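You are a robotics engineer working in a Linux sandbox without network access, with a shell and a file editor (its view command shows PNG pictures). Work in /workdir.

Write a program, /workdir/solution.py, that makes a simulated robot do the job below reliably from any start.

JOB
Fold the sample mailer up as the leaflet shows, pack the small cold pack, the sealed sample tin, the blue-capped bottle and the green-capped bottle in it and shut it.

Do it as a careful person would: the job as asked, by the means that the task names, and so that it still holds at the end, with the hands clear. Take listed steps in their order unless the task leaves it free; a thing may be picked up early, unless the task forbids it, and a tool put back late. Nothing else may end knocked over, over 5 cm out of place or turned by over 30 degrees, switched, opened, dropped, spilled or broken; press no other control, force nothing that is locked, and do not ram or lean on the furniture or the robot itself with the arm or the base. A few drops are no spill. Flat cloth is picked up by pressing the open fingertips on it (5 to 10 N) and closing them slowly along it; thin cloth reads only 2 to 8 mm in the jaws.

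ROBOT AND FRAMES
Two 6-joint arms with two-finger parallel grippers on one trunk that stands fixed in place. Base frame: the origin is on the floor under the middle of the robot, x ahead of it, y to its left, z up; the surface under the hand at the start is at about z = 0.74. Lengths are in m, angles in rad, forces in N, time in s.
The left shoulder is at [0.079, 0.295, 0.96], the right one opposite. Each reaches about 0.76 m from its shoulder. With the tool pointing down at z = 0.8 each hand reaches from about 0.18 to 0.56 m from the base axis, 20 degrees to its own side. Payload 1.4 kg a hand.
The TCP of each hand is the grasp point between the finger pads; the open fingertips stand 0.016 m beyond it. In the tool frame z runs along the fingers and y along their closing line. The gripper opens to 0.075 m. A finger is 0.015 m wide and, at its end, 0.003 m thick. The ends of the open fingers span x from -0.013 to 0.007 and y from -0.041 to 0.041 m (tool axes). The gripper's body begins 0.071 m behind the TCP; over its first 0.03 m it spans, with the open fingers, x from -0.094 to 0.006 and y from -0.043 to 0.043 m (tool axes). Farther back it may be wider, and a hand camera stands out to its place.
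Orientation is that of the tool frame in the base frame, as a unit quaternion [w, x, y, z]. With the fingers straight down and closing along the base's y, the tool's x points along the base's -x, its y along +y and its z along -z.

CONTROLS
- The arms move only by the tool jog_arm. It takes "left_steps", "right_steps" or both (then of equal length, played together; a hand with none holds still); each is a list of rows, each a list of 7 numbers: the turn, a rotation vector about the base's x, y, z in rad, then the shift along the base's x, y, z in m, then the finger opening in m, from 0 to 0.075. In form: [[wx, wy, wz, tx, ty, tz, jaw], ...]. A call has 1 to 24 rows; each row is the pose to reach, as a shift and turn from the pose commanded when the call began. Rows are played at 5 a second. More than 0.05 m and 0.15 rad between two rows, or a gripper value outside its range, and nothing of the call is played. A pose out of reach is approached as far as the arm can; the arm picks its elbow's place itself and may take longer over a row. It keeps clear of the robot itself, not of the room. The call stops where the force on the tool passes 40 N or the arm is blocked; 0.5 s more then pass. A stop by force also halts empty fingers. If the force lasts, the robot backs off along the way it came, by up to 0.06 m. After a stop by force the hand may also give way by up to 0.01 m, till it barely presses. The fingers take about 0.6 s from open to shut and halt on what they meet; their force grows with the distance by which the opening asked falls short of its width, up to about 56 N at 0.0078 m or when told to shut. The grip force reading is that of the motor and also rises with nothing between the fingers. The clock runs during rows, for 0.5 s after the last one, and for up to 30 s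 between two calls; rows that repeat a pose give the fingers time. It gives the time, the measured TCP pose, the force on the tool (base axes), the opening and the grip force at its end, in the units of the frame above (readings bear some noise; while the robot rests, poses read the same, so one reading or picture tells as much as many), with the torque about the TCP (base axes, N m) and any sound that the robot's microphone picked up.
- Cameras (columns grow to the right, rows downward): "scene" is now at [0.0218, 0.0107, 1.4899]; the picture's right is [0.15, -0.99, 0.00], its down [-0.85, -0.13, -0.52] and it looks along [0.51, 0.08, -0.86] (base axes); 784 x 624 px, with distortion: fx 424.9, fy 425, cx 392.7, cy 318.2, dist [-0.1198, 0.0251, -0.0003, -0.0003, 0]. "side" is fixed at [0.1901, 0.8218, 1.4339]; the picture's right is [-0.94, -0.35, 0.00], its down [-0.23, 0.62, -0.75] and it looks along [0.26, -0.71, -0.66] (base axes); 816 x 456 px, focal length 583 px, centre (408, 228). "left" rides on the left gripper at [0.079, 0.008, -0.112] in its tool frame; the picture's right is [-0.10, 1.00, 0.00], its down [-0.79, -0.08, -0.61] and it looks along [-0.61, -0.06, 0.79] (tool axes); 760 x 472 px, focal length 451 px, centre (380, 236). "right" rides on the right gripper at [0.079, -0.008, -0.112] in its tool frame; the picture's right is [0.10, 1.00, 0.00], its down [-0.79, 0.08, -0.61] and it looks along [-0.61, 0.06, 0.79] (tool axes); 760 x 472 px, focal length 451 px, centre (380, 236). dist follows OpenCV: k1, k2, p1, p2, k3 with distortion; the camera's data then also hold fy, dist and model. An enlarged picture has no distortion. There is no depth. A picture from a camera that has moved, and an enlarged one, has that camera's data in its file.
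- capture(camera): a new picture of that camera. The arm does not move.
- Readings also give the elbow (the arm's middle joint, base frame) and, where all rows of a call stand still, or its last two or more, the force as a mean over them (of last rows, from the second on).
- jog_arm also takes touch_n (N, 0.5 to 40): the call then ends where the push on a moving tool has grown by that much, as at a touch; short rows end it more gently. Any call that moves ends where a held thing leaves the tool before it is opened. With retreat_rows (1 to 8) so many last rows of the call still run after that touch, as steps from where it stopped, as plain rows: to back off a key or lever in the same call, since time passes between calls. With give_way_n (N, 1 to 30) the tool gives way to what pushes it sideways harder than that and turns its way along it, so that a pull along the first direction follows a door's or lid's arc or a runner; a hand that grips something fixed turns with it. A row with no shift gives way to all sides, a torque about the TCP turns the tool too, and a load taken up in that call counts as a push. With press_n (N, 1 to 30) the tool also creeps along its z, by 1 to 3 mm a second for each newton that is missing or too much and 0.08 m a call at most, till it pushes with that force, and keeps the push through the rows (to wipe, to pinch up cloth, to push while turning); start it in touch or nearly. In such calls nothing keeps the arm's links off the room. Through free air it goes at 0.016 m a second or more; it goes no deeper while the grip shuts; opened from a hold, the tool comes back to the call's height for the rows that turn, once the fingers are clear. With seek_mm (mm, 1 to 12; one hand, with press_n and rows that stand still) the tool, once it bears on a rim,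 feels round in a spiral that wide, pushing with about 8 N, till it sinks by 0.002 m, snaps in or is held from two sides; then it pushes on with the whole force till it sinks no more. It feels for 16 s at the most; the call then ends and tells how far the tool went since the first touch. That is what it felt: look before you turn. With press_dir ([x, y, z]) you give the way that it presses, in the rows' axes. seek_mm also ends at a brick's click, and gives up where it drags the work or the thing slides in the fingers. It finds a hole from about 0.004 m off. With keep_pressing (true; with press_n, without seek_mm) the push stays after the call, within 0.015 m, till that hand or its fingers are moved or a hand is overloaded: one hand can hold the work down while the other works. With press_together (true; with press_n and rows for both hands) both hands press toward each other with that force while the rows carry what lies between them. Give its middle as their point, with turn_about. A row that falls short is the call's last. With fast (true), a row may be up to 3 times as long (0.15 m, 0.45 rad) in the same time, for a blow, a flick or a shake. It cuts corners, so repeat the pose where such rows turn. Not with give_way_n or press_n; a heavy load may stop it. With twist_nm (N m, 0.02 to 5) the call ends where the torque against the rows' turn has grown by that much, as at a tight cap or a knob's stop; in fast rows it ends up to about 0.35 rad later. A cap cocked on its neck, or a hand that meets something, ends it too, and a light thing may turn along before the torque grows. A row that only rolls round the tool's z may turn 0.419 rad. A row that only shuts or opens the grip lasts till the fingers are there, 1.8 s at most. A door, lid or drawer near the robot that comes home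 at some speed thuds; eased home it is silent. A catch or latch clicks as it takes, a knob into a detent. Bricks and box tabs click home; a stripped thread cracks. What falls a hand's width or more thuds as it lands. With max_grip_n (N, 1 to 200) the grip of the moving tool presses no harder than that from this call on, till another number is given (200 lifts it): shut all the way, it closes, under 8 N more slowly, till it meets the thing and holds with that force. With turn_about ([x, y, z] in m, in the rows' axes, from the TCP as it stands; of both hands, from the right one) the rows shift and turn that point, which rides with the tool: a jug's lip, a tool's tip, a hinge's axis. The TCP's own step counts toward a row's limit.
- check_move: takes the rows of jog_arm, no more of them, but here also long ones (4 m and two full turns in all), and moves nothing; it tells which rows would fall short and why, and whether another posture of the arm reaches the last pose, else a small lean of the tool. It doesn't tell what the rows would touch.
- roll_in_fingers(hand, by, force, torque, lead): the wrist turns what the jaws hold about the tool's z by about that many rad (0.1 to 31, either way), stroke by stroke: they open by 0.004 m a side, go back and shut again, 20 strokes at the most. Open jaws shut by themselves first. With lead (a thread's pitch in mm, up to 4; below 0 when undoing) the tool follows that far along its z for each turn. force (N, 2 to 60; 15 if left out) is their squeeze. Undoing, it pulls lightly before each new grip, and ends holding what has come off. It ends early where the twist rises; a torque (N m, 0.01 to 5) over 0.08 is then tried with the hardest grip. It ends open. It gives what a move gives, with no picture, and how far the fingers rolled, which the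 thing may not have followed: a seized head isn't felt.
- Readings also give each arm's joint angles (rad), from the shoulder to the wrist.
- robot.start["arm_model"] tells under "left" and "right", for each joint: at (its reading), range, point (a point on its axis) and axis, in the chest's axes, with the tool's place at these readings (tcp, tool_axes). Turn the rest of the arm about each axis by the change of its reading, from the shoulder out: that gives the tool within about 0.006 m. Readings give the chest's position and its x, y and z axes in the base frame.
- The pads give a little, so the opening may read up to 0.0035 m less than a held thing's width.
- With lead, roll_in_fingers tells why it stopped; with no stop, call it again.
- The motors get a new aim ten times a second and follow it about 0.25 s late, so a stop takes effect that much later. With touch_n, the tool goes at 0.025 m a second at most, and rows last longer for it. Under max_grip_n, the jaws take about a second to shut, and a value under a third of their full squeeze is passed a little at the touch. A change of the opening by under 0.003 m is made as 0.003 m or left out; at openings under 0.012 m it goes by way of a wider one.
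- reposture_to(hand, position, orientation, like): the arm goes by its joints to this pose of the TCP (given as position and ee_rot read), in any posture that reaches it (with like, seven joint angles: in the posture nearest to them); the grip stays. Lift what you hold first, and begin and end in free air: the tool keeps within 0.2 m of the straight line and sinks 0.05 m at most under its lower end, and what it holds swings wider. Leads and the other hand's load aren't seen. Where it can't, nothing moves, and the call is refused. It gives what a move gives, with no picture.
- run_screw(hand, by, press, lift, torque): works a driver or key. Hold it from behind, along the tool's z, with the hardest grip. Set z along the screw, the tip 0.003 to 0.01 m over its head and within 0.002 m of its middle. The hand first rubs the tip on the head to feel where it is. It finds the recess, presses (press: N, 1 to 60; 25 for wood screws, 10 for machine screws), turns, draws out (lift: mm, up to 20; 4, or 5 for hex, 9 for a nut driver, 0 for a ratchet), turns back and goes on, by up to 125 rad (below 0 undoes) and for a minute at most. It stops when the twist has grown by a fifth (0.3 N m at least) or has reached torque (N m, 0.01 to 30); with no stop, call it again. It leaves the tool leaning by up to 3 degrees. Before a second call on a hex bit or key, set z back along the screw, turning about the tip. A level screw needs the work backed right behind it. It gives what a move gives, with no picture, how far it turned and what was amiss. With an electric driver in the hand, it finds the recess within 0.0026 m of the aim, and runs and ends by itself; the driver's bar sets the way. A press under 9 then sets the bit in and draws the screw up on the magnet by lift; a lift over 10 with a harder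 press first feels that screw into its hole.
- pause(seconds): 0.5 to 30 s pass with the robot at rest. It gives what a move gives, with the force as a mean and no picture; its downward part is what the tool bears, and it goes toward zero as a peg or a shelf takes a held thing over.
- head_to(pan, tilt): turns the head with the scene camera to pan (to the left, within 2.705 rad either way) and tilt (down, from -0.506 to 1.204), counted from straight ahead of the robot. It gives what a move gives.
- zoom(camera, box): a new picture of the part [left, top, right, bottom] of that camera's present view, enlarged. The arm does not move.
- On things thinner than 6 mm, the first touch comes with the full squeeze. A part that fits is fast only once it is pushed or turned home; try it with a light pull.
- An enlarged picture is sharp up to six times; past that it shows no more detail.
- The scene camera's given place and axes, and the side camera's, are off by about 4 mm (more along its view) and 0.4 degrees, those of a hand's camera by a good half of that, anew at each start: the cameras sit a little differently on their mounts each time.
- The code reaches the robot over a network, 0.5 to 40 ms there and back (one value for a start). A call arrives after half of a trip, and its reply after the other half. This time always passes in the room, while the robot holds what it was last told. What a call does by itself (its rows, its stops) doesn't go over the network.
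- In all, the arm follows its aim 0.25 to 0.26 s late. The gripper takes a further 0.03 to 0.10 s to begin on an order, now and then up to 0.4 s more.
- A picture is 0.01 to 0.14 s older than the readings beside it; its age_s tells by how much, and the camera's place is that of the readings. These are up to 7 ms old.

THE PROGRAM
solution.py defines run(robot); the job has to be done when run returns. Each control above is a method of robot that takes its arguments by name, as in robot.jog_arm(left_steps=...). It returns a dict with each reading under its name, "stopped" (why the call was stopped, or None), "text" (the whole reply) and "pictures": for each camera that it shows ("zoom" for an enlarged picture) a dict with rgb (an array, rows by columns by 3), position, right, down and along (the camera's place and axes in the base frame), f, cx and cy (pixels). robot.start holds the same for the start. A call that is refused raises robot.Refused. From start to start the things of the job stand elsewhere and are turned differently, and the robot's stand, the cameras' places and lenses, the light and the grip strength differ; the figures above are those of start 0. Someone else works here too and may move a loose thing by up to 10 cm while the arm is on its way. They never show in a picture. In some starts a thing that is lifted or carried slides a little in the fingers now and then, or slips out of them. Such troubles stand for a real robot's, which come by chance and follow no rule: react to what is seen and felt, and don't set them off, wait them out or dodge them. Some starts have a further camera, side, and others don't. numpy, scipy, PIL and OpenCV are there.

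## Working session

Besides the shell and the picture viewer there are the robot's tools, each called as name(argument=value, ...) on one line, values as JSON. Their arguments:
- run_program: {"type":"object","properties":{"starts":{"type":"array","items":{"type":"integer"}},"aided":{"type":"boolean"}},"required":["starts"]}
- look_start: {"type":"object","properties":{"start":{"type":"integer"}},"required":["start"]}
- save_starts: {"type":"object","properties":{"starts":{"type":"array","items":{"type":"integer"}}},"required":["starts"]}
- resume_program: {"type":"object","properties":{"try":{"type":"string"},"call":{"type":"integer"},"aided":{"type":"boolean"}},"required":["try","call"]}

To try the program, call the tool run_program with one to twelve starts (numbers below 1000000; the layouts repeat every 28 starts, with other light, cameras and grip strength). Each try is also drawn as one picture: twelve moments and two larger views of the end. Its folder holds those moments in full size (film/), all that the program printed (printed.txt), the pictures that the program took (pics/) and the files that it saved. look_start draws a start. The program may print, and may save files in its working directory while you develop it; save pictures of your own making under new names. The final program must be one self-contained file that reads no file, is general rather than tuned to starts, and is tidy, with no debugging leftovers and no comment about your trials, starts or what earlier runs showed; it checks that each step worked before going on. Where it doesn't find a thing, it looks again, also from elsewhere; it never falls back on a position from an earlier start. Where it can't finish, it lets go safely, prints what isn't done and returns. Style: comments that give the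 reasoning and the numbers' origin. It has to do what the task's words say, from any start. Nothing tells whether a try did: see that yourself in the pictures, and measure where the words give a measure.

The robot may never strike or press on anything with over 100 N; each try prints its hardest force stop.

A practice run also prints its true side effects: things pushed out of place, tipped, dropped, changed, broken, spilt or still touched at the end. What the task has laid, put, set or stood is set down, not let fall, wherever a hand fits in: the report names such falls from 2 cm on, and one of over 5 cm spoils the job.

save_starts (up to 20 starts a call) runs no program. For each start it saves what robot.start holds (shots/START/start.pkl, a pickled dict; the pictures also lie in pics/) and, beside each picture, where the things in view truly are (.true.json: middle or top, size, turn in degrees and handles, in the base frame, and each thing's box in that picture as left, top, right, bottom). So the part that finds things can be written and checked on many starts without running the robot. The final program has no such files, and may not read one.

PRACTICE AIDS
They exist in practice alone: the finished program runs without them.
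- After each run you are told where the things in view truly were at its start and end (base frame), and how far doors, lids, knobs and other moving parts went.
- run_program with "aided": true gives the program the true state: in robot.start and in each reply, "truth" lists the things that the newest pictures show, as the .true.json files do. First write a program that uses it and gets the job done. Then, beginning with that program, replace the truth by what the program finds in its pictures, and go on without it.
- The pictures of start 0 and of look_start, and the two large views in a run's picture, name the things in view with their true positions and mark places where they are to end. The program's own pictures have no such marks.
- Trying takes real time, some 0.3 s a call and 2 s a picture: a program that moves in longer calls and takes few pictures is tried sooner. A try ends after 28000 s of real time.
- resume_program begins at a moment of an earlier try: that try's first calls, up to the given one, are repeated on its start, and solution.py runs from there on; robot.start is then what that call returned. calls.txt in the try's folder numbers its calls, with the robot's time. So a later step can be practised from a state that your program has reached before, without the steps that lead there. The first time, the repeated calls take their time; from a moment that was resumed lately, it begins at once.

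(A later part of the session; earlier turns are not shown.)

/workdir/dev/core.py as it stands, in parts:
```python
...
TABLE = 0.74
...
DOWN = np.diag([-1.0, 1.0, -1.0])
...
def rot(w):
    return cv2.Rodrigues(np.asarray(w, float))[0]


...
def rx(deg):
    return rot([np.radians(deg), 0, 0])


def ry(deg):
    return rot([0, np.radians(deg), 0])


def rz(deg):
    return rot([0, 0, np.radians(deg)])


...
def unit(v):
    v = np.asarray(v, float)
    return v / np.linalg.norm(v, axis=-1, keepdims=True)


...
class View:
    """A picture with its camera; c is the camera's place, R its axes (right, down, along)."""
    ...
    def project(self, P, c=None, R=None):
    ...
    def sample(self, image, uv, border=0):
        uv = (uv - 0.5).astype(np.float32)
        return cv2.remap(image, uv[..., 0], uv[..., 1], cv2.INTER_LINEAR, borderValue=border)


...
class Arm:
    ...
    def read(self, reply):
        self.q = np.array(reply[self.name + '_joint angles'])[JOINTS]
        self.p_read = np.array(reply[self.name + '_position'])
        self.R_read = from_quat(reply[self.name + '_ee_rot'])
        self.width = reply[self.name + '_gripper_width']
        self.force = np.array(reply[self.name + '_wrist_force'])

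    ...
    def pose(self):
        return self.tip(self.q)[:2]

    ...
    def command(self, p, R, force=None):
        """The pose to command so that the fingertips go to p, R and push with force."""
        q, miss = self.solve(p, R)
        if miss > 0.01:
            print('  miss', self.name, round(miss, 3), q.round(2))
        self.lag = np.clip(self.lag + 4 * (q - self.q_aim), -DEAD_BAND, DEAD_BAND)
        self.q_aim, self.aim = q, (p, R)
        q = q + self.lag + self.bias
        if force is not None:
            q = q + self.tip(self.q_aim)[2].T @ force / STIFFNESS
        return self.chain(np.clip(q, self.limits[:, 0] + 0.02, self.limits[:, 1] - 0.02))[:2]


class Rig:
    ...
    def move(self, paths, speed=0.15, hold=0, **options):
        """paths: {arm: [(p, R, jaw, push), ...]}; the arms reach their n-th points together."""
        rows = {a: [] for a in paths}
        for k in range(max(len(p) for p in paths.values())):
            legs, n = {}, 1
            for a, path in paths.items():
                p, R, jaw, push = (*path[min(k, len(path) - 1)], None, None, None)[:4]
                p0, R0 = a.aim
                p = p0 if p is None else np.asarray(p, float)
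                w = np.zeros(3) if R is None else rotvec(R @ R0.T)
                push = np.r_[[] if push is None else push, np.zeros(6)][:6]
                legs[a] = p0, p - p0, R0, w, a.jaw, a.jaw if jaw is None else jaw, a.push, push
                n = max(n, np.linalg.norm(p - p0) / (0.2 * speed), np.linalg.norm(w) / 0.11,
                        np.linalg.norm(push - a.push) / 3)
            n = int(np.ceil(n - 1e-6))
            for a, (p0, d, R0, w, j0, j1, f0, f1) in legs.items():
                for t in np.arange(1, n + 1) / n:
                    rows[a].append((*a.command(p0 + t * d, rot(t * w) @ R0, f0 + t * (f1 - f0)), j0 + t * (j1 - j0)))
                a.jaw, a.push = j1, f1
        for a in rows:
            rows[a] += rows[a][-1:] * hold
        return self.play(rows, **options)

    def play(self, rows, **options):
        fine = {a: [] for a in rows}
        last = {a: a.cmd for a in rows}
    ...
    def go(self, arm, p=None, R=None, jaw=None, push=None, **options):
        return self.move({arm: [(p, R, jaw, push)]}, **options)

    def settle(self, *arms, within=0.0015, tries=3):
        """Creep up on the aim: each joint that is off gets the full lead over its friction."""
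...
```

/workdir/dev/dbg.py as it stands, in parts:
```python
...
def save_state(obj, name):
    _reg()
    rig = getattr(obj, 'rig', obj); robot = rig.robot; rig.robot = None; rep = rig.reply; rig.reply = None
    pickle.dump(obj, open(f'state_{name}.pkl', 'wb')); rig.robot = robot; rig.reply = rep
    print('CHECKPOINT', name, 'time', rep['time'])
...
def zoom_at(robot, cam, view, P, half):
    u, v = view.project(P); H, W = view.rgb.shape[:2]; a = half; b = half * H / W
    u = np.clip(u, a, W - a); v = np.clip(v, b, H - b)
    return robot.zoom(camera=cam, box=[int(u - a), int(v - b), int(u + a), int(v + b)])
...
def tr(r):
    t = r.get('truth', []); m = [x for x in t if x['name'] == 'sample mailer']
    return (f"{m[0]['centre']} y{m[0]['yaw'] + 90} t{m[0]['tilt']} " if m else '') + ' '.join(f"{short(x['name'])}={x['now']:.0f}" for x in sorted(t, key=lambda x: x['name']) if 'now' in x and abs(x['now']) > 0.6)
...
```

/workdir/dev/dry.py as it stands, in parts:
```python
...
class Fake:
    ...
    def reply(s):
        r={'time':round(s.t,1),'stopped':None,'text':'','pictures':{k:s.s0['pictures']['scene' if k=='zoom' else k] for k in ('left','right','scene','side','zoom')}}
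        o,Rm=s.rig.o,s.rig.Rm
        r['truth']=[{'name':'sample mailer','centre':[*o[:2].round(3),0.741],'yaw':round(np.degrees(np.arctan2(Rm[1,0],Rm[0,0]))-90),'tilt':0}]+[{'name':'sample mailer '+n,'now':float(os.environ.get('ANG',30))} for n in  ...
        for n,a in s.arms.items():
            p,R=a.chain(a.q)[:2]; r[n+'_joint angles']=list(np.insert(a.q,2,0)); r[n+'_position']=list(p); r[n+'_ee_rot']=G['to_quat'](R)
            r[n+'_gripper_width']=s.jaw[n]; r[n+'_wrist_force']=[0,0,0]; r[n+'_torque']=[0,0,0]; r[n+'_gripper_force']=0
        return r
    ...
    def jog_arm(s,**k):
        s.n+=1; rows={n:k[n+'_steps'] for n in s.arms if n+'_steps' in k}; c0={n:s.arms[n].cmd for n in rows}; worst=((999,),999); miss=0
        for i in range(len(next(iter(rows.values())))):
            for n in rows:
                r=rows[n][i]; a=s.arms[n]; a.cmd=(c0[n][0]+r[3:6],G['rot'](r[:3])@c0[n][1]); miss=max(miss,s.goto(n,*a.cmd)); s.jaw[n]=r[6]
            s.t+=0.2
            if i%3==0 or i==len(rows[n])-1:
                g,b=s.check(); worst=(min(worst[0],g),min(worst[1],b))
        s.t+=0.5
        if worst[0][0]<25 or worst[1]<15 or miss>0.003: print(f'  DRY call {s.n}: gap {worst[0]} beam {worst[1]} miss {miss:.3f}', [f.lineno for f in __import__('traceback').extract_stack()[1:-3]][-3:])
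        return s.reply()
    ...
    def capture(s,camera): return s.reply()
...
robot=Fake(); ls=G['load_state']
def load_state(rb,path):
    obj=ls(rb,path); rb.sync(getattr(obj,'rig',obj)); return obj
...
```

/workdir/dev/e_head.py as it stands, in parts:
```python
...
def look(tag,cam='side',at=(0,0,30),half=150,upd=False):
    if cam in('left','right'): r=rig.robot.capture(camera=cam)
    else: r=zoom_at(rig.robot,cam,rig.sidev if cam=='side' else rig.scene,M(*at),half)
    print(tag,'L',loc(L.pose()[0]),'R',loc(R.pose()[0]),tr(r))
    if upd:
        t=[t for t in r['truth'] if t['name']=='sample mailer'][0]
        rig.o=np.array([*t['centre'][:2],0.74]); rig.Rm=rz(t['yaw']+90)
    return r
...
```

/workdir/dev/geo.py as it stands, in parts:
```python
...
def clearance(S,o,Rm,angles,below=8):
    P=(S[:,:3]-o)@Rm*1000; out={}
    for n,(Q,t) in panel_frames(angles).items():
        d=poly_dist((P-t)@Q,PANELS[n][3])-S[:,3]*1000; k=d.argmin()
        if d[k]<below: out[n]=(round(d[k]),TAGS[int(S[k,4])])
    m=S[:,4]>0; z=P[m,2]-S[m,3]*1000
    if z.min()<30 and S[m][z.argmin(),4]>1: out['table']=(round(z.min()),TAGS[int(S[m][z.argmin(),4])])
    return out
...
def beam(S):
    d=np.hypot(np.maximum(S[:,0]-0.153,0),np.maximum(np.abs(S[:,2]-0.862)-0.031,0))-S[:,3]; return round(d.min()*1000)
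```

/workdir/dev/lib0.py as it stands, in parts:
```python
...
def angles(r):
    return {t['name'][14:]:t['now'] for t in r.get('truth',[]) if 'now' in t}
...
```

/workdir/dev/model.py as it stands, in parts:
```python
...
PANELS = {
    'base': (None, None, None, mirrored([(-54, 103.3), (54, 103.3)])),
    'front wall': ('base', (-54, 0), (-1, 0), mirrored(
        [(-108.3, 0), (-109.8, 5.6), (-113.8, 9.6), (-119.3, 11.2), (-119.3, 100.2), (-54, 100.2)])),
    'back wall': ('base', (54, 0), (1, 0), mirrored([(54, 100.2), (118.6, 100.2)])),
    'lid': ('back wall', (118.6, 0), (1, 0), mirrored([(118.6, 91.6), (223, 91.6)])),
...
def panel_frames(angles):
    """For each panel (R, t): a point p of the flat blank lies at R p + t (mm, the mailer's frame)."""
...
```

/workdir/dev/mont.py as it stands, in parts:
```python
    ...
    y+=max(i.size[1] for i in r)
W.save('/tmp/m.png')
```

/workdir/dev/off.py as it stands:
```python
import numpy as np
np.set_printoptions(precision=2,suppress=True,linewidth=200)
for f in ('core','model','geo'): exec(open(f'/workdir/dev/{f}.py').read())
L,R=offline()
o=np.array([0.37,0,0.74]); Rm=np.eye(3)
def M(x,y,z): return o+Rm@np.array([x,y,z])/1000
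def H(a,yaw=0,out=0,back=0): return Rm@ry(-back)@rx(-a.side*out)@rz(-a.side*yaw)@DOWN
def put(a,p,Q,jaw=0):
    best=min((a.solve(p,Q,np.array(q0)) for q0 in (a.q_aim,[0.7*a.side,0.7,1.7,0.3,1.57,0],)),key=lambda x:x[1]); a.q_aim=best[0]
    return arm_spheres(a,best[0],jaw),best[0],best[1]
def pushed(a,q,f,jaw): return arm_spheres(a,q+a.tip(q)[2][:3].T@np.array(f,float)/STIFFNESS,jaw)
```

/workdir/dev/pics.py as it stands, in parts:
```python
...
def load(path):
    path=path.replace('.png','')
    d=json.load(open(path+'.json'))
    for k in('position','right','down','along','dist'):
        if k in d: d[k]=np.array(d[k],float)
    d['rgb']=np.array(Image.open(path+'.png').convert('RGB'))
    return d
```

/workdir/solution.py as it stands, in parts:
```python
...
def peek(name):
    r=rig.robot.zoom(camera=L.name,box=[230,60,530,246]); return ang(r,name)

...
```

```bash
cd /workdir
cat >> dev/off.py <<'EOF'
def on(panel,ang,pt,Q=np.eye(3)):
    Rp,t=panel_frames(ang)[panel]; return M(*(Rp@np.array(pt,float)+t)),Rm@Rp@Q
def low(S):
    m=S[:,4]>1; z=S[m,2]-S[m,3]-0.74; k=z.argmin(); return round(z[k]*1000),TAGS[int(S[m][k,4])]
def show(tag,a,p,Q,jaw,ang,below=3):
    S,q,m=put(a,p,Q,jaw); c=clearance(S,o,Rm,ang,below); c.pop('table',0)
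    print(tag,f'miss{m*1000:.0f}',q.round(2),'low',low(S),'beam',beam(S),c); return S
EOF
cat > /tmp/a.py <<'EOF'
exec(open('/workdir/dev/off.py').read())
for x0 in (0.35,0.44):
  o=np.array([x0,0,0.74]); print('x0',x0)
  for back in (15,25):
    for ph in (0,30,55):
        Q=rx(ph)@H(L,0,2.5,back); show(f'span b{back} {ph}',L,M(182,83,3)+Q@[-0.007,0.033,0],Q,0.066,{},-9)
  for beta in (0,15):
    L.q_aim=np.array([0,1,1.2,0.3,0.5,0.])
    for th,lid,w in ((0,0,25),(20,0,25),(45,0,20),(70,0,10),(90,0,0),(120,0,0),(145,-5,-10),(158,-30,-20)):
        A={'back wall':th,'lid':lid,'left wing':w,'front wall':90}
        p,Q=on('left wing',A,(182,128,1.5),rz(-beta)@rx(-90)@DOWN); show(f' b{beta} {th}',L,p,Q,0.003,A,-1)
EOF
python3 /tmp/a.py
```

```text
x0 0.35
span b15 0 miss0 [0.36 1.06 1.1  0.72 1.62 0.34] low (79, 'body') beam 202 {}
span b15 30 miss12 [0.53 1.56 0.09 1.43 2.11 0.42] low (73, 'body') beam 128 {}
span b15 55 miss37 [0.64 1.63 0.09 1.48 2.46 0.59] low (45, 'body') beam 104 {}
span b25 0 miss0 [0.38 0.91 1.44 0.38 1.69 0.34] low (74, 'cam') beam 218 {}
span b25 30 miss0 [0.56 1.18 0.89 0.9  2.18 0.37] low (69, 'body') beam 174 {}
span b25 55 miss13 [0.67 1.44 0.49 1.23 2.54 0.4 ] low (48, 'body') beam 123 {}
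 b0 0 miss0 [0.02 1.4  0.8  0.89 0.44 0.05] low (15, 'body') beam 178 {}
 b0 20 miss0 [0.02 1.   1.44 0.31 0.44 0.05] low (59, 'body') beam 218 {}
 b0 45 miss0 [ 0.01  0.72  1.94 -0.32  0.35  0.01] low (54, 'cam') beam 211 {}
 b0 70 miss0 [-0.02  0.66  2.24 -0.94  0.16 -0.04] low (32, 'cam') beam 167 {}
 b0 90 miss9 [-0.02  0.7   1.84  1.04  0.09 -2.  ] low (37, 'cam') beam 210 {}
 b0 120 miss10 [-0.02  0.41  2.47  0.17  0.09 -2.  ] low (32, 'cam') beam 106 {}
 b0 145 miss17 [ 0.01  0.52  2.77 -0.58  0.11 -2.  ] low (24, 'cam') beam 52 {'left wing': (-2, 'finger')}
 b0 158 miss28 [ 0.07  0.38  2.6  -0.03  0.25 -2.  ] low (30, 'cam') beam 74 {'left wing': (-3, 'tip')}
 b15 0 miss26 [ 0.03  1.48  0.62  1.17  0.47 -0.11] low (18, 'body') beam 171 {'left wing': (-3, 'tip')}
 b15 20 miss0 [ 0.05  1.39  0.56  1.31  0.5  -0.4 ] low (65, 'body') beam 178 {}
 b15 45 miss0 [ 0.04  0.83  1.49  0.61  0.44 -0.52] low (86, 'cam') beam 234 {}
 b15 70 miss0 [ 0.03  0.57  1.89  0.37  0.32 -0.89] low (70, 'cam') beam 228 {}
 b15 90 miss0 [ 0.02  0.49  2.01  0.56  0.26 -1.49] low (63, 'cam') beam 208 {}
 b15 120 miss0 [ 0.03  0.24  2.69 -0.4   0.28 -1.47] low (52, 'cam') beam 101 {}
 b15 145 miss0 [ 0.05  0.29  2.82 -0.43  0.33 -2.  ] low (55, 'cam') beam 47 {}
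 b15 158 miss11 [ 0.12  0.22  2.6   0.08  0.45 -2.  ] low (63, 'cam') beam 72 {'left wing': (-1, 'tip')}
x0 0.44
span b15 0 miss32 [0.3  1.56 0.1  1.18 1.61 0.29] low (76, 'body') beam 151 {}
span b15 30 miss70 [0.45 1.57 0.1  1.33 2.11 0.32] low (68, 'body') beam 136 {}
span b15 55 miss108 [0.56 1.63 0.1  1.47 2.48 0.38] low (51, 'body') beam 116 {}
span b25 0 miss0 [0.32 1.36 0.53 0.82 1.66 0.29] low (74, 'cam') beam 170 {}
span b25 30 miss35 [0.48 1.36 0.53 0.95 2.16 0.24] low (67, 'body') beam 156 {}
span b25 55 miss69 [0.58 1.43 0.53 1.03 2.54 0.2 ] low (47, 'body') beam 137 {}
 b0 0 miss47 [0.01 1.54 0.49 0.9  0.45 0.19] low (20, 'body') beam 165 {}
 b0 20 miss0 [0.02 1.56 0.27 0.92 0.44 0.04] low (59, 'body') beam 163 {}
 b0 45 miss0 [ 0.01  0.98  1.41 -0.05  0.35  0.01] low (54, 'cam') beam 219 {}
 b0 70 miss0 [-0.02  0.86  1.79 -0.7   0.16 -0.03] low (32, 'cam') beam 214 {}
 b0 90 miss9 [-0.01  0.99  1.26  1.32  0.09 -2.  ] low (37, 'cam') beam 218 {}
 b0 120 miss10 [-0.01  0.63  2.06  0.37  0.09 -2.  ] low (32, 'cam') beam 195 {}
 b0 145 miss17 [-0.    0.64  2.39 -0.32  0.1  -2.  ] low (22, 'cam') beam 136 {'left wing': (-2, 'finger')}
 b0 158 miss30 [ 0.04  0.58  2.22  0.14  0.23 -2.  ] low (27, 'cam') beam 163 {'left wing': (-3, 'finger')}
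 b15 0 miss47 [0.01 1.74 0.09 1.   0.44 0.27] low (18, 'body') beam 148 {'left wing': (-3, 'tip')}
 b15 20 miss25 [ 0.03  1.43  0.49  0.92  0.5  -0.05] low (66, 'body') beam 175 {'left wing': (-1, 'tip')}
 b15 45 miss0 [ 0.04  1.29  0.59  1.07  0.44 -0.53] low (86, 'cam') beam 189 {}
 b15 70 miss0 [ 0.02  0.88  1.34  0.63  0.32 -0.91] low (70, 'cam') beam 229 {}
 b15 90 miss0 [ 0.02  0.78  1.51  0.79  0.26 -1.51] low (63, 'cam') beam 239 {}
 b15 120 miss0 [ 0.02  0.46  2.3  -0.21  0.27 -1.5 ] low (52, 'cam') beam 172 {}
 b15 145 miss2 [ 0.04  0.47  2.45 -0.24  0.33 -2.  ] low (55, 'cam') beam 136 {}
 b15 158 miss14 [ 0.09  0.46  2.23  0.22  0.44 -2.  ] low (61, 'cam') beam 159 {'left wing': (-1, 'tip')}
```

```bash
cd /workdir
cat > /tmp/a.py <<'EOF'
exec(open('/workdir/dev/off.py').read())
import json,glob
ims=[]
for n in range(14):
    T={}
    for f in glob.glob(f'/workdir/shots/{n}/pics/*.true.json'):
        for t in json.load(open(f))['things']: T[t['name']]=t
    s=pickle.load(open(f'/workdir/shots/{n}/start.pkl','rb')); v=View(s['pictures']['scene'])
    X,Y=np.meshgrid(np.linspace(0.9,0.1,240),np.linspace(0.6,-0.6,360),indexing='ij')
    im=v.sample(v.rgb,v.project(np.stack([X,Y,0*X+0.74],-1)))[...,::-1].copy()
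    uv=lambda p:(int((0.6-p[1])*300),int((0.9-p[0])*300))
    m=T['sample mailer']; c=np.array(m['centre']); line=f"{n}: x0 {c[0]:.2f} y0 {c[1]:.2f} yaw {m['yaw']+90:.0f} "
    for k in ('small cold pack','sealed sample tin','blue-capped bottle','green-capped bottle'):
        if k in T: p=T[k]['centre']; cv2.circle(im,uv(p),8,(0,0,255),1); line+=f" {k[:6]}({p[0]:.2f},{p[1]:.2f}) r{np.hypot(*(p-c)[:2]):.2f}"
    cv2.circle(im,uv(c),int(.25*300),(0,255,255),1); cv2.putText(im,str(n),(3,14),0,0.5,(0,255,0),2); ims.append(im); print(line)
ims+= [ims[0]*0]*2
cv2.imwrite('/tmp/m.png',np.vstack([np.hstack(ims[i:i+4]) for i in range(0,16,4)]))
EOF
python3 /tmp/a.py
```

```text
0: x0 0.43 y0 0.02 yaw -12  small (0.55,-0.29) r0.34 sealed(0.35,-0.29) r0.33 blue-c(0.39,0.42) r0.40 green-(0.63,0.33) r0.36
1: x0 0.46 y0 -0.02 yaw 12  small (0.64,-0.24) r0.29 sealed(0.39,-0.31) r0.30 blue-c(0.60,0.25) r0.30 green-(0.43,0.28) r0.30
2: x0 0.46 y0 -0.07 yaw -6  small (0.62,-0.41) r0.38 sealed(0.41,-0.50) r0.44 blue-c(0.69,0.11) r0.29 green-(0.55,0.23) r0.31
3: x0 0.41 y0 0.08 yaw 3  small (0.52,-0.29) r0.39 sealed(0.58,-0.11) r0.25 blue-c(0.51,0.33) r0.27 green-(0.55,0.47) r0.41
4: x0 0.41 y0 0.04 yaw -15  small (0.33,-0.24) r0.29 sealed(0.48,-0.23) r0.27 blue-c(0.46,0.41) r0.37 green-(0.35,0.29) r0.26
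5: x0 0.47 y0 -0.08 yaw -1  small (0.43,-0.47) r0.39 sealed(0.48,-0.38) r0.30 blue-c(0.41,0.29) r0.38 green-(0.60,0.27) r0.37
6: x0 0.48 y0 -0.01 yaw 180  small (0.33,-0.46) r0.47 sealed(0.37,-0.28) r0.29 blue-c(0.34,0.29) r0.33 green-(0.28,0.16) r0.27
7: x0 0.43 y0 -0.02 yaw -2  small (0.54,-0.39) r0.38 sealed(0.59,-0.24) r0.27 blue-c(0.31,0.21) r0.26 green-(0.41,0.38) r0.40
8: x0 0.46 y0 0.10 yaw -2  small (0.65,-0.22) r0.37 sealed(0.46,-0.26) r0.37 blue-c(0.62,0.43) r0.36 green-(0.47,0.46) r0.35
9: x0 0.36 y0 0.05 yaw 31  small (0.35,-0.32) r0.37 sealed(0.59,-0.13) r0.29 blue-c(0.67,0.31) r0.40 green-(0.42,0.39) r0.35
10: x0 0.43 y0 0.03 yaw 7  small (0.63,-0.21) r0.31 sealed(0.46,-0.26) r0.29 blue-c(0.58,0.41) r0.41 green-(0.48,0.34) r0.31
11: x0 0.41 y0 0.02 yaw 4  small (0.51,-0.32) r0.36 sealed(0.64,-0.20) r0.32 blue-c(0.46,0.39) r0.37 green-(0.58,0.28) r0.31
12: x0 0.34 y0 0.01 yaw -3  small (0.37,-0.48) r0.49 sealed(0.40,-0.20) r0.22 blue-c(0.51,0.27) r0.31 green-(0.33,0.33) r0.32
13: x0 0.32 y0 -0.07 yaw 47  small (0.35,-0.35) r0.28 sealed(0.45,-0.37) r0.33 blue-c(0.25,0.17) r0.25 green-(0.28,0.33) r0.40
```

View /tmp/m.png

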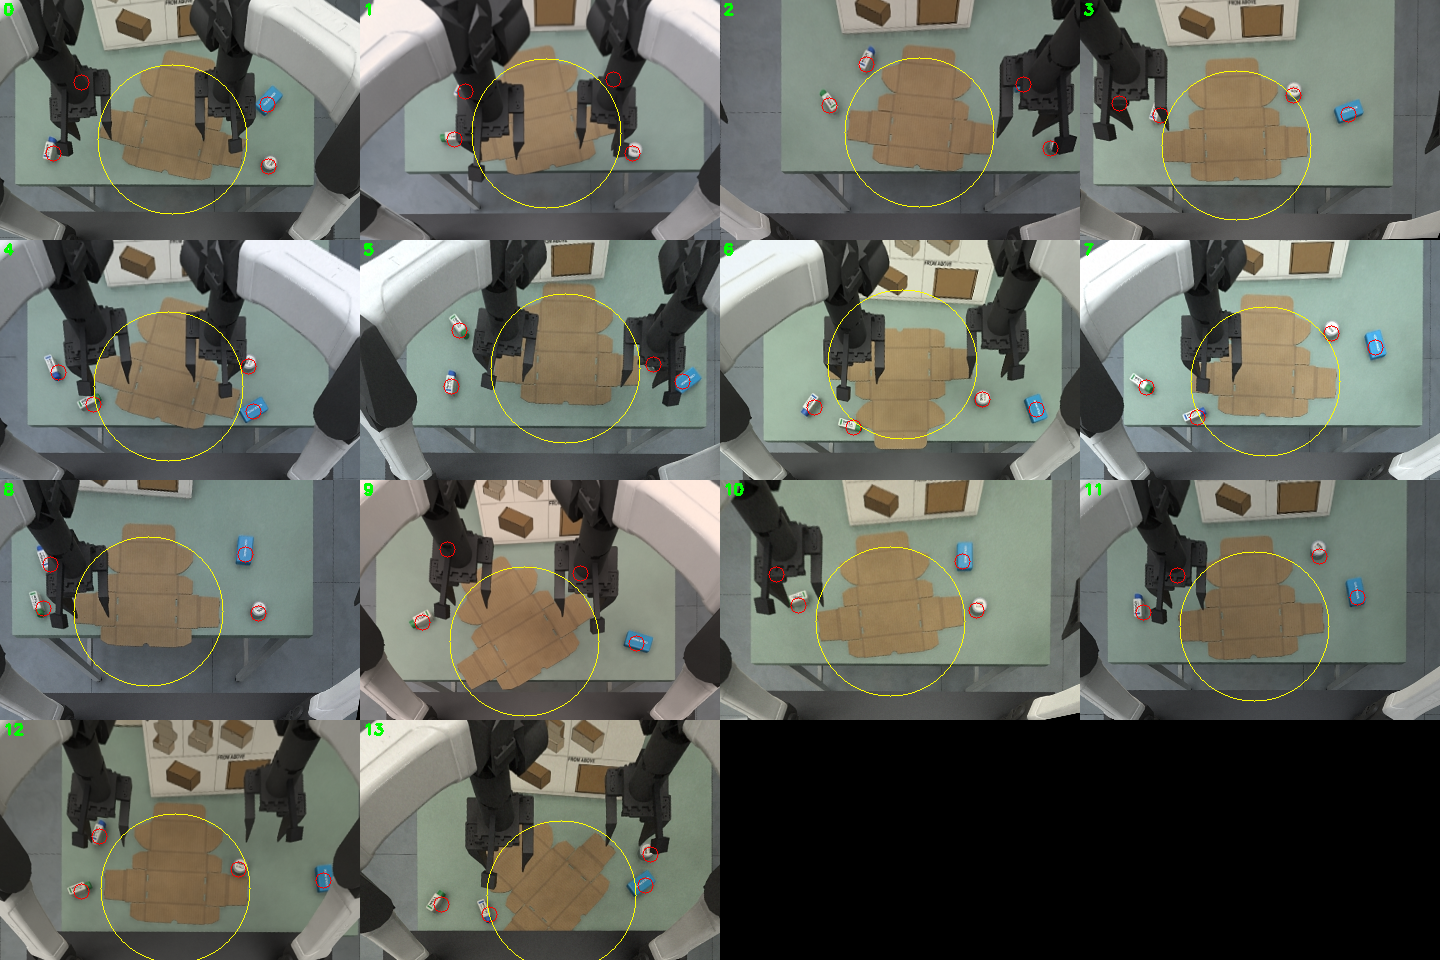

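```bash
cd /workdir
cat > dev/job.py <<'EOF'

def wrench(force, arm_of_force):
    return np.r_[force, np.cross(arm_of_force, force)]


def lean(arm, out=0, back=0, yaw=0):
    """Fingers down; the hand leans out to its own side and back toward the robot (degrees)."""
    return ry(-back) @ rx(-arm.side * out) @ rz(-arm.side * yaw) @ DOWN


class Mailer:
    def __init__(self):
        self.origin, self.yaw = np.array([0.4, 0, TABLE]), 0.0
        self.angles = dict.fromkeys(list(PANELS)[1:], 0.0)

    @property
    def R(self):
        return rz(self.yaw)

    def at(self, *point):
        return self.origin + self.R @ point / 1000

    def local(self, p):
        return self.R.T @ (p - self.origin) * 1000


# Panels that are small enough for a fingertip on them to drag the blank (mm).
DRAG_POINTS = np.array([(x, s * y, 2) for x, y in ((0, 135), (87, 122), (-87, 122), (175, 115), (250, 30), (-87, 50))
                        for s in (1, -1)])


class Job:
    def __init__(self, robot):
        self.rig = Rig(robot)
        self.box = Mailer()

    def drag(self, origin, yaw):
        rig, box = self.rig, self.box
        steps = np.linspace(0, 1, 2 + int(abs(yaw - box.yaw) / 10))
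        track = np.array([box.origin + t * (origin - box.origin) + DRAG_POINTS @ rz(box.yaw + t * (yaw - box.yaw)).T / 1000
                          for t in steps])
        x, y = track[..., 0], track[..., 1]
        usable = (x.min(0) > max(self.edge + 0.02, 0.26)) & (x.max(0) < 0.56)
        apart = np.minimum((y[:, :, None] - y[:, None]).min(0), 0.3) - 0.3 * np.abs(x[:, :, None] - x[:, None]).max(0)
        pair = np.unravel_index(np.where(usable & usable[:, None], apart, -1).argmax(), apart.shape)
        print('drag', DRAG_POINTS[list(pair)].tolist(), apart[pair])
        tracks = {a: track[:, k] for a, k in zip(rig.arms, pair)}
        rig.move({a: [(T[0] + [0, 0, 0.06], lean(a, 20, 15, 60), 0), (T[0] + [0, 0, 0.008],)] for a, T in tracks.items()})
        rig.settle(*rig.arms, within=0.003)
        down = np.array([0, 0, -4.0])
        rig.move({a: [(T[0],), (None, None, None, down)] for a, T in tracks.items()}, speed=0.012, hold=1)
        paths = {}
        for a, T in tracks.items():
            pull = 6 * unit(np.gradient(T, axis=0)) * min(1, np.linalg.norm(T[-1] - T[0]) / 0.004)
            paths[a] = [(p, None, None, down + f) for p, f in zip(T, pull)]
            paths[a] += paths[a][-1:] * 2 + [(None, None, None, down), (T[-1] + [0, 0, 0.002],), (T[-1] + [0, 0, 0.06],)]
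        rig.move(paths, speed=0.06)

    def span_fold(self, arm, edge, y, upto, grip=12, N=18, back=12, rate=5):
        """edge: X of the panel's free edge."""
        rig, box = self.rig, self.box
        out = np.sign(edge)
        axis = box.R @ [0, -out, 0]
        inward = box.R @ [-out, 0, 0]
        Q0 = rot(axis * np.radians(-2.4)) @ ry(-back) @ rz(box.yaw - 90) @ DOWN
        s = np.sign(Q0[:, 1] @ inward)
        inner = lambda Q, w: Q @ [0.007, s * w / 2, 0]
        pivot = box.at(edge - out * 70.5, y, 2)
        p = pivot - inner(Q0, 0.075)
        rig.move({arm: [(p + [0, 0, 0.05], Q0, 0.075), (p + [0, 0, 0.007],)]})
        rig.settle(arm)
        rig.move({arm: [(p,), (None, None, None, wrench([0, 0, -10], Q0 @ [0.007, 0, 0]))]}, speed=0.012, hold=1)
        rig.go(arm, pivot - inner(Q0, 0.0705), push=wrench([0, 0, -N], inner(Q0, 0.03)))
        arm.jaw = 0
        rig.go(arm, push=arm.push, hold=5, max_grip_n=grip)
        w = arm.width
        print('span', w, box.local(arm.pose()[0] + inner(arm.pose()[1], w)))
        path = []
        for turn in np.arange(rate, upto + 1, rate):
            Q = rot(axis * np.radians(turn)) @ Q0
            path.append((pivot - inner(Q, w), Q, 0, wrench([0, 0, -N], inner(Q, w)) + np.r_[0, 0, 0, axis * 0.2 * min(turn / 25, 1)]))
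        rig.move({arm: path}, hold=1)
        print('  top', arm.width, box.local(arm.pose()[0] + inner(arm.pose()[1], arm.width))); self.peek(box.at(edge, y, 20))
        arm.jaw = 0.075
        rig.go(arm, push=arm.push, hold=1)
        rig.move({arm: [(arm.aim[0] + [0, 0, 0.002],), (arm.aim[0] + [0, 0, 0.03] - 0.005 * inward,), (p + [0, 0, 0.09], Q0)]})
EOF
cat > dev/e_job.py <<'EOF'

def _peek(self,p=None,half=130,cam='side',update=False,tag=''):
    rig=self.rig
    r=rig.robot.capture(camera=cam) if cam in('left','right') else zoom_at(rig.robot,cam,rig.sidev if cam=='side' else rig.scene,self.box.at(0,0,30) if p is None else p,half)
    print('   truth',tag,tr(r))
    if update:
        for t in r['truth']:
            if t['name']=='sample mailer': self.box.origin=np.array([*t['centre'][:2],0.74]); self.box.yaw=(t['yaw']+90+90)%360-90
            if 'now' in t and t['name'][14:].replace('lid wing','wing').replace('tuck ','') in self.box.angles: self.box.angles[t['name'][14:].replace('lid wing','wing').replace('tuck ','')]=t['now']
    rig.o,rig.Rm=self.box.origin,self.box.R
    return r
Job.peek=_peek
def resume(robot,path):
    global rig,L,R,job,box
    job=load_state(robot,path)
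    if isinstance(job,Rig):
        rig=job; job=Job.__new__(Job); job.rig=rig; job.box=Mailer(); job.edge=0.285
        job.box.origin=rig.o; job.box.yaw=np.degrees(np.arctan2(rig.Rm[1,0],rig.Rm[0,0]))
    rig=job.rig; L,R=rig.arms; box=job.box
    for a in rig.arms: a.push=np.r_[a.push,np.zeros(6)][:6]
def guard(f):
    def run(robot):
        try: f(robot)
        except Failed as e: print('FAILED',e)
    return run
def tip(a): return box.local(a.pose()[0]).round(1)
DRY=os.getcwd()=='/tmp/dry'
def fake(**k):
    if DRY:
        for n,v in k.items(): setattr(box,n,v)
        rig.o,rig.Rm=box.origin,box.R
EOF
cat > dev/build.sh <<'EOF'
#!/bin/bash
cd /workdir; cat dev/core.py dev/model.py dev/blank.py dev/job.py dev/dbg.py dev/e_job.py "$@" > solution.py; python3 -m py_compile solution.py
EOF
cat > dev/x.py <<'EOF'
@guard
def run(robot):
    resume(robot,'/workdir/runs/007_start0/state_cal.pkl')
    for o,yaw in (([0.42,0.0,0.74],40),([0.38,-0.05,0.74],90)):
        job.drag(np.array(o),yaw); fake(origin=np.array(o),yaw=yaw); job.peek(cam='scene',half=200,update=True)
    rig.move({a:[([0.36,a.side*0.27,0.86],DOWN)] for a in rig.arms})
    save_state(job,'turned')
    job.span_fold(R,-119.3,-40,50); job.peek(box.at(-100,0,0),update=True); rig.go(R,[0.36,-0.27,0.86],DOWN)
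    job.span_fold(L,284,0,50); job.peek(box.at(250,0,0),update=True)
    save_state(job,'spans')
EOF
dev/build.sh dev/x.py; python3 dev/dry.py | cut -c1-200
```

```text
drag [[0, 135, 2], [-87, -122, 2]] 0.19173597254624142
   truth  [np.float64(0.42), np.float64(0.0), 0.741] y40 t0 
drag [[0, -135, 2], [-87, -122, 2]] 0.023463312638999357
  miss left 0.018 [ 0.72  1.24  0.56  0.95  1.48 -0.38]
  miss left 0.016 [ 0.72  1.29  0.56  0.91  1.48 -0.38]
  miss left 0.013 [ 0.72  1.34  0.56  0.86  1.48 -0.38]
  DRY call 8: gap (-8, 'body', 'finger') beam 123 miss 0.000 [561, 574, 475]
  miss left 0.013 [ 0.72  1.34  0.56  0.86  1.48 -0.38]
  DRY call 9: gap (-3, 'body', 'finger') beam 137 miss 0.000 [574, 476, 304]
  miss left 0.013 [ 0.72  1.34  0.56  0.86  1.48 -0.38]
  DRY call 10: gap (-1, 'body', 'finger') beam 129 miss 0.000 [574, 476, 304]
  miss left 0.013 [ 0.72  1.34  0.56  0.86  1.48 -0.38]
  DRY call 11: gap (-3, 'body', 'finger') beam 136 miss 0.000 [574, 476, 304]
  miss left 0.013 [ 0.72  1.34  0.56  0.86  1.48 -0.38]
  miss left 0.013 [ 0.72  1.35  0.56  0.86  1.48 -0.38]
  miss left 0.013 [ 0.72  1.35  0.56  0.85  1.48 -0.38]
  miss left 0.013 [ 0.72  1.36  0.56  0.85  1.48 -0.38]
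  miss left 0.013 [ 0.72  1.36  0.56  0.85  1.48 -0.38]
  miss left 0.013 [ 0.72  1.36  0.56  0.85  1.48 -0.38]
  DRY call 12: gap (-2, 'body', 'finger') beam 124 miss 0.000 [561, 574, 478]
  miss left 0.013 [ 0.72  1.36  0.56  0.85  1.48 -0.38]
  miss left 0.013 [ 0.72  1.36  0.56  0.85  1.48 -0.38]
  miss left 0.014 [ 0.71  1.36  0.56  0.85  1.48 -0.39]
  miss left 0.015 [ 0.7   1.36  0.56  0.85  1.48 -0.39]
  miss left 0.015 [ 0.69  1.36  0.56  0.85  1.48 -0.4 ]
  miss left 0.014 [ 0.69  1.36  0.56  0.85  1.47 -0.41]
  miss left 0.013 [ 0.68  1.36  0.56  0.85  1.47 -0.41]
  miss left 0.012 [ 0.67  1.36  0.56  0.86  1.47 -0.42]
  miss left 0.01 [ 0.66  1.35  0.56  0.85  1.46 -0.43]
  DRY call 13: gap (-17, 'body', 'body') beam 121 miss 0.000 [561, 574, 484]
   truth  [np.float64(0.38), np.float64(-0.05), 0.741] y90 t0 
  DRY call 14: gap (3, 'body', 'finger') beam 136 miss 0.000 [561, 575]
span 0.0 [-108.6423   -1.9901  -37.158 ]
  miss right 0.023 [0.74 1.39 0.68 1.48 2.27 0.83]
  top 0.0 [-22.7536 -32.3976 -73.3366]
   truth  [np.float64(0.38), np.float64(-0.05), 0.741] y90 t0 
  miss right 0.023 [0.74 1.39 0.68 1.48 2.27 0.83]
  miss right 0.023 [0.74 1.39 0.68 1.48 2.27 0.82]
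  miss right 0.023 [0.74 1.39 0.68 1.48 2.27 0.82]
  miss right 0.023 [0.74 1.39 0.68 1.48 2.27 0.82]
  miss right 0.023 [0.74 1.39 0.68 1.48 2.27 0.82]
  miss right 0.023 [0.74 1.39 0.68 1.48 2.27 0.82]
  miss right 0.023 [0.74 1.39 0.69 1.48 2.27 0.82]
  miss right 0.023 [0.74 1.39 0.69 1.48 2.27 0.82]
   truth  [np.float64(0.38), np.float64(-0.05), 0.741] y90 t0 
span 0.0 [266.5542  40.5372 -32.8625]
  top 0.0 [184.0381   6.3616 -66.3065]
   truth  [np.float64(0.38), np.float64(-0.05), 0.741] y90 t0 
   truth  [np.float64(0.38), np.float64(-0.05), 0.741] y90 t0 
dry time 66 calls 35
```

```bash
cd /workdir; python3 - <<'EOF'
s=open('dev/job.py').read()
s=s.replace("(175, 115), (250, 30), (-87, 50))","(175, 115), (175, 45), (250, 55), (-87, 55))")
s=s.replace("        w = arm.width\n","        w = np.clip(arm.width, 0.066, 0.072)\n")
open('dev/job.py','w').write(s)
s=open('dev/core.py').read()
s=s.replace("""        if miss > 0.01:
            print('  miss', self.name, round(miss, 3), q.round(2))
""","""        self.miss = max(getattr(self, 'miss', 0), miss)
""")
s=s.replace("""            rows[a] += rows[a][-1:] * hold
""","""            rows[a] += rows[a][-1:] * hold
            if a.miss > 0.008:
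                print('  miss', a.name, round(a.miss, 3), a.q_aim.round(2))
            a.miss = 0
""")
open('dev/core.py','w').write(s)
s=open('dev/dry.py').read()
s=s.replace("'centre':[*o[:2].round(3),0.741]","'centre':[*o[:2].round(3).tolist(),0.741]").replace("[1:-3]][-3:])","[1:-3]][-2:])")
open('dev/dry.py','w').write(s)
EOF
dev/build.sh dev/x.py; python3 dev/dry.py | cut -c1-200
```

```text
drag [[0, 135, 2], [-87, -122, 2]] 0.19173597254624142
   truth  [0.42, 0.0, 0.741] y40 t0 
drag [[175, 45, 2], [-87, -122, 2]] 0.21190000000000003
   truth  [0.38, -0.05, 0.741] y90 t0 
span 0.066 [-75.703   -1.9208 -39.1569]
  top 0.0 [-49.7187 -33.9474 -45.0696]
   truth  [0.38, -0.05, 0.741] y90 t0 
   truth  [0.38, -0.05, 0.741] y90 t0 
span 0.066 [233.408   40.0482 -33.9003]
  top 0.0 [212.9718   7.4394 -35.4895]
   truth  [0.38, -0.05, 0.741] y90 t0 
   truth  [0.38, -0.05, 0.741] y90 t0 
dry time 67 calls 36
```

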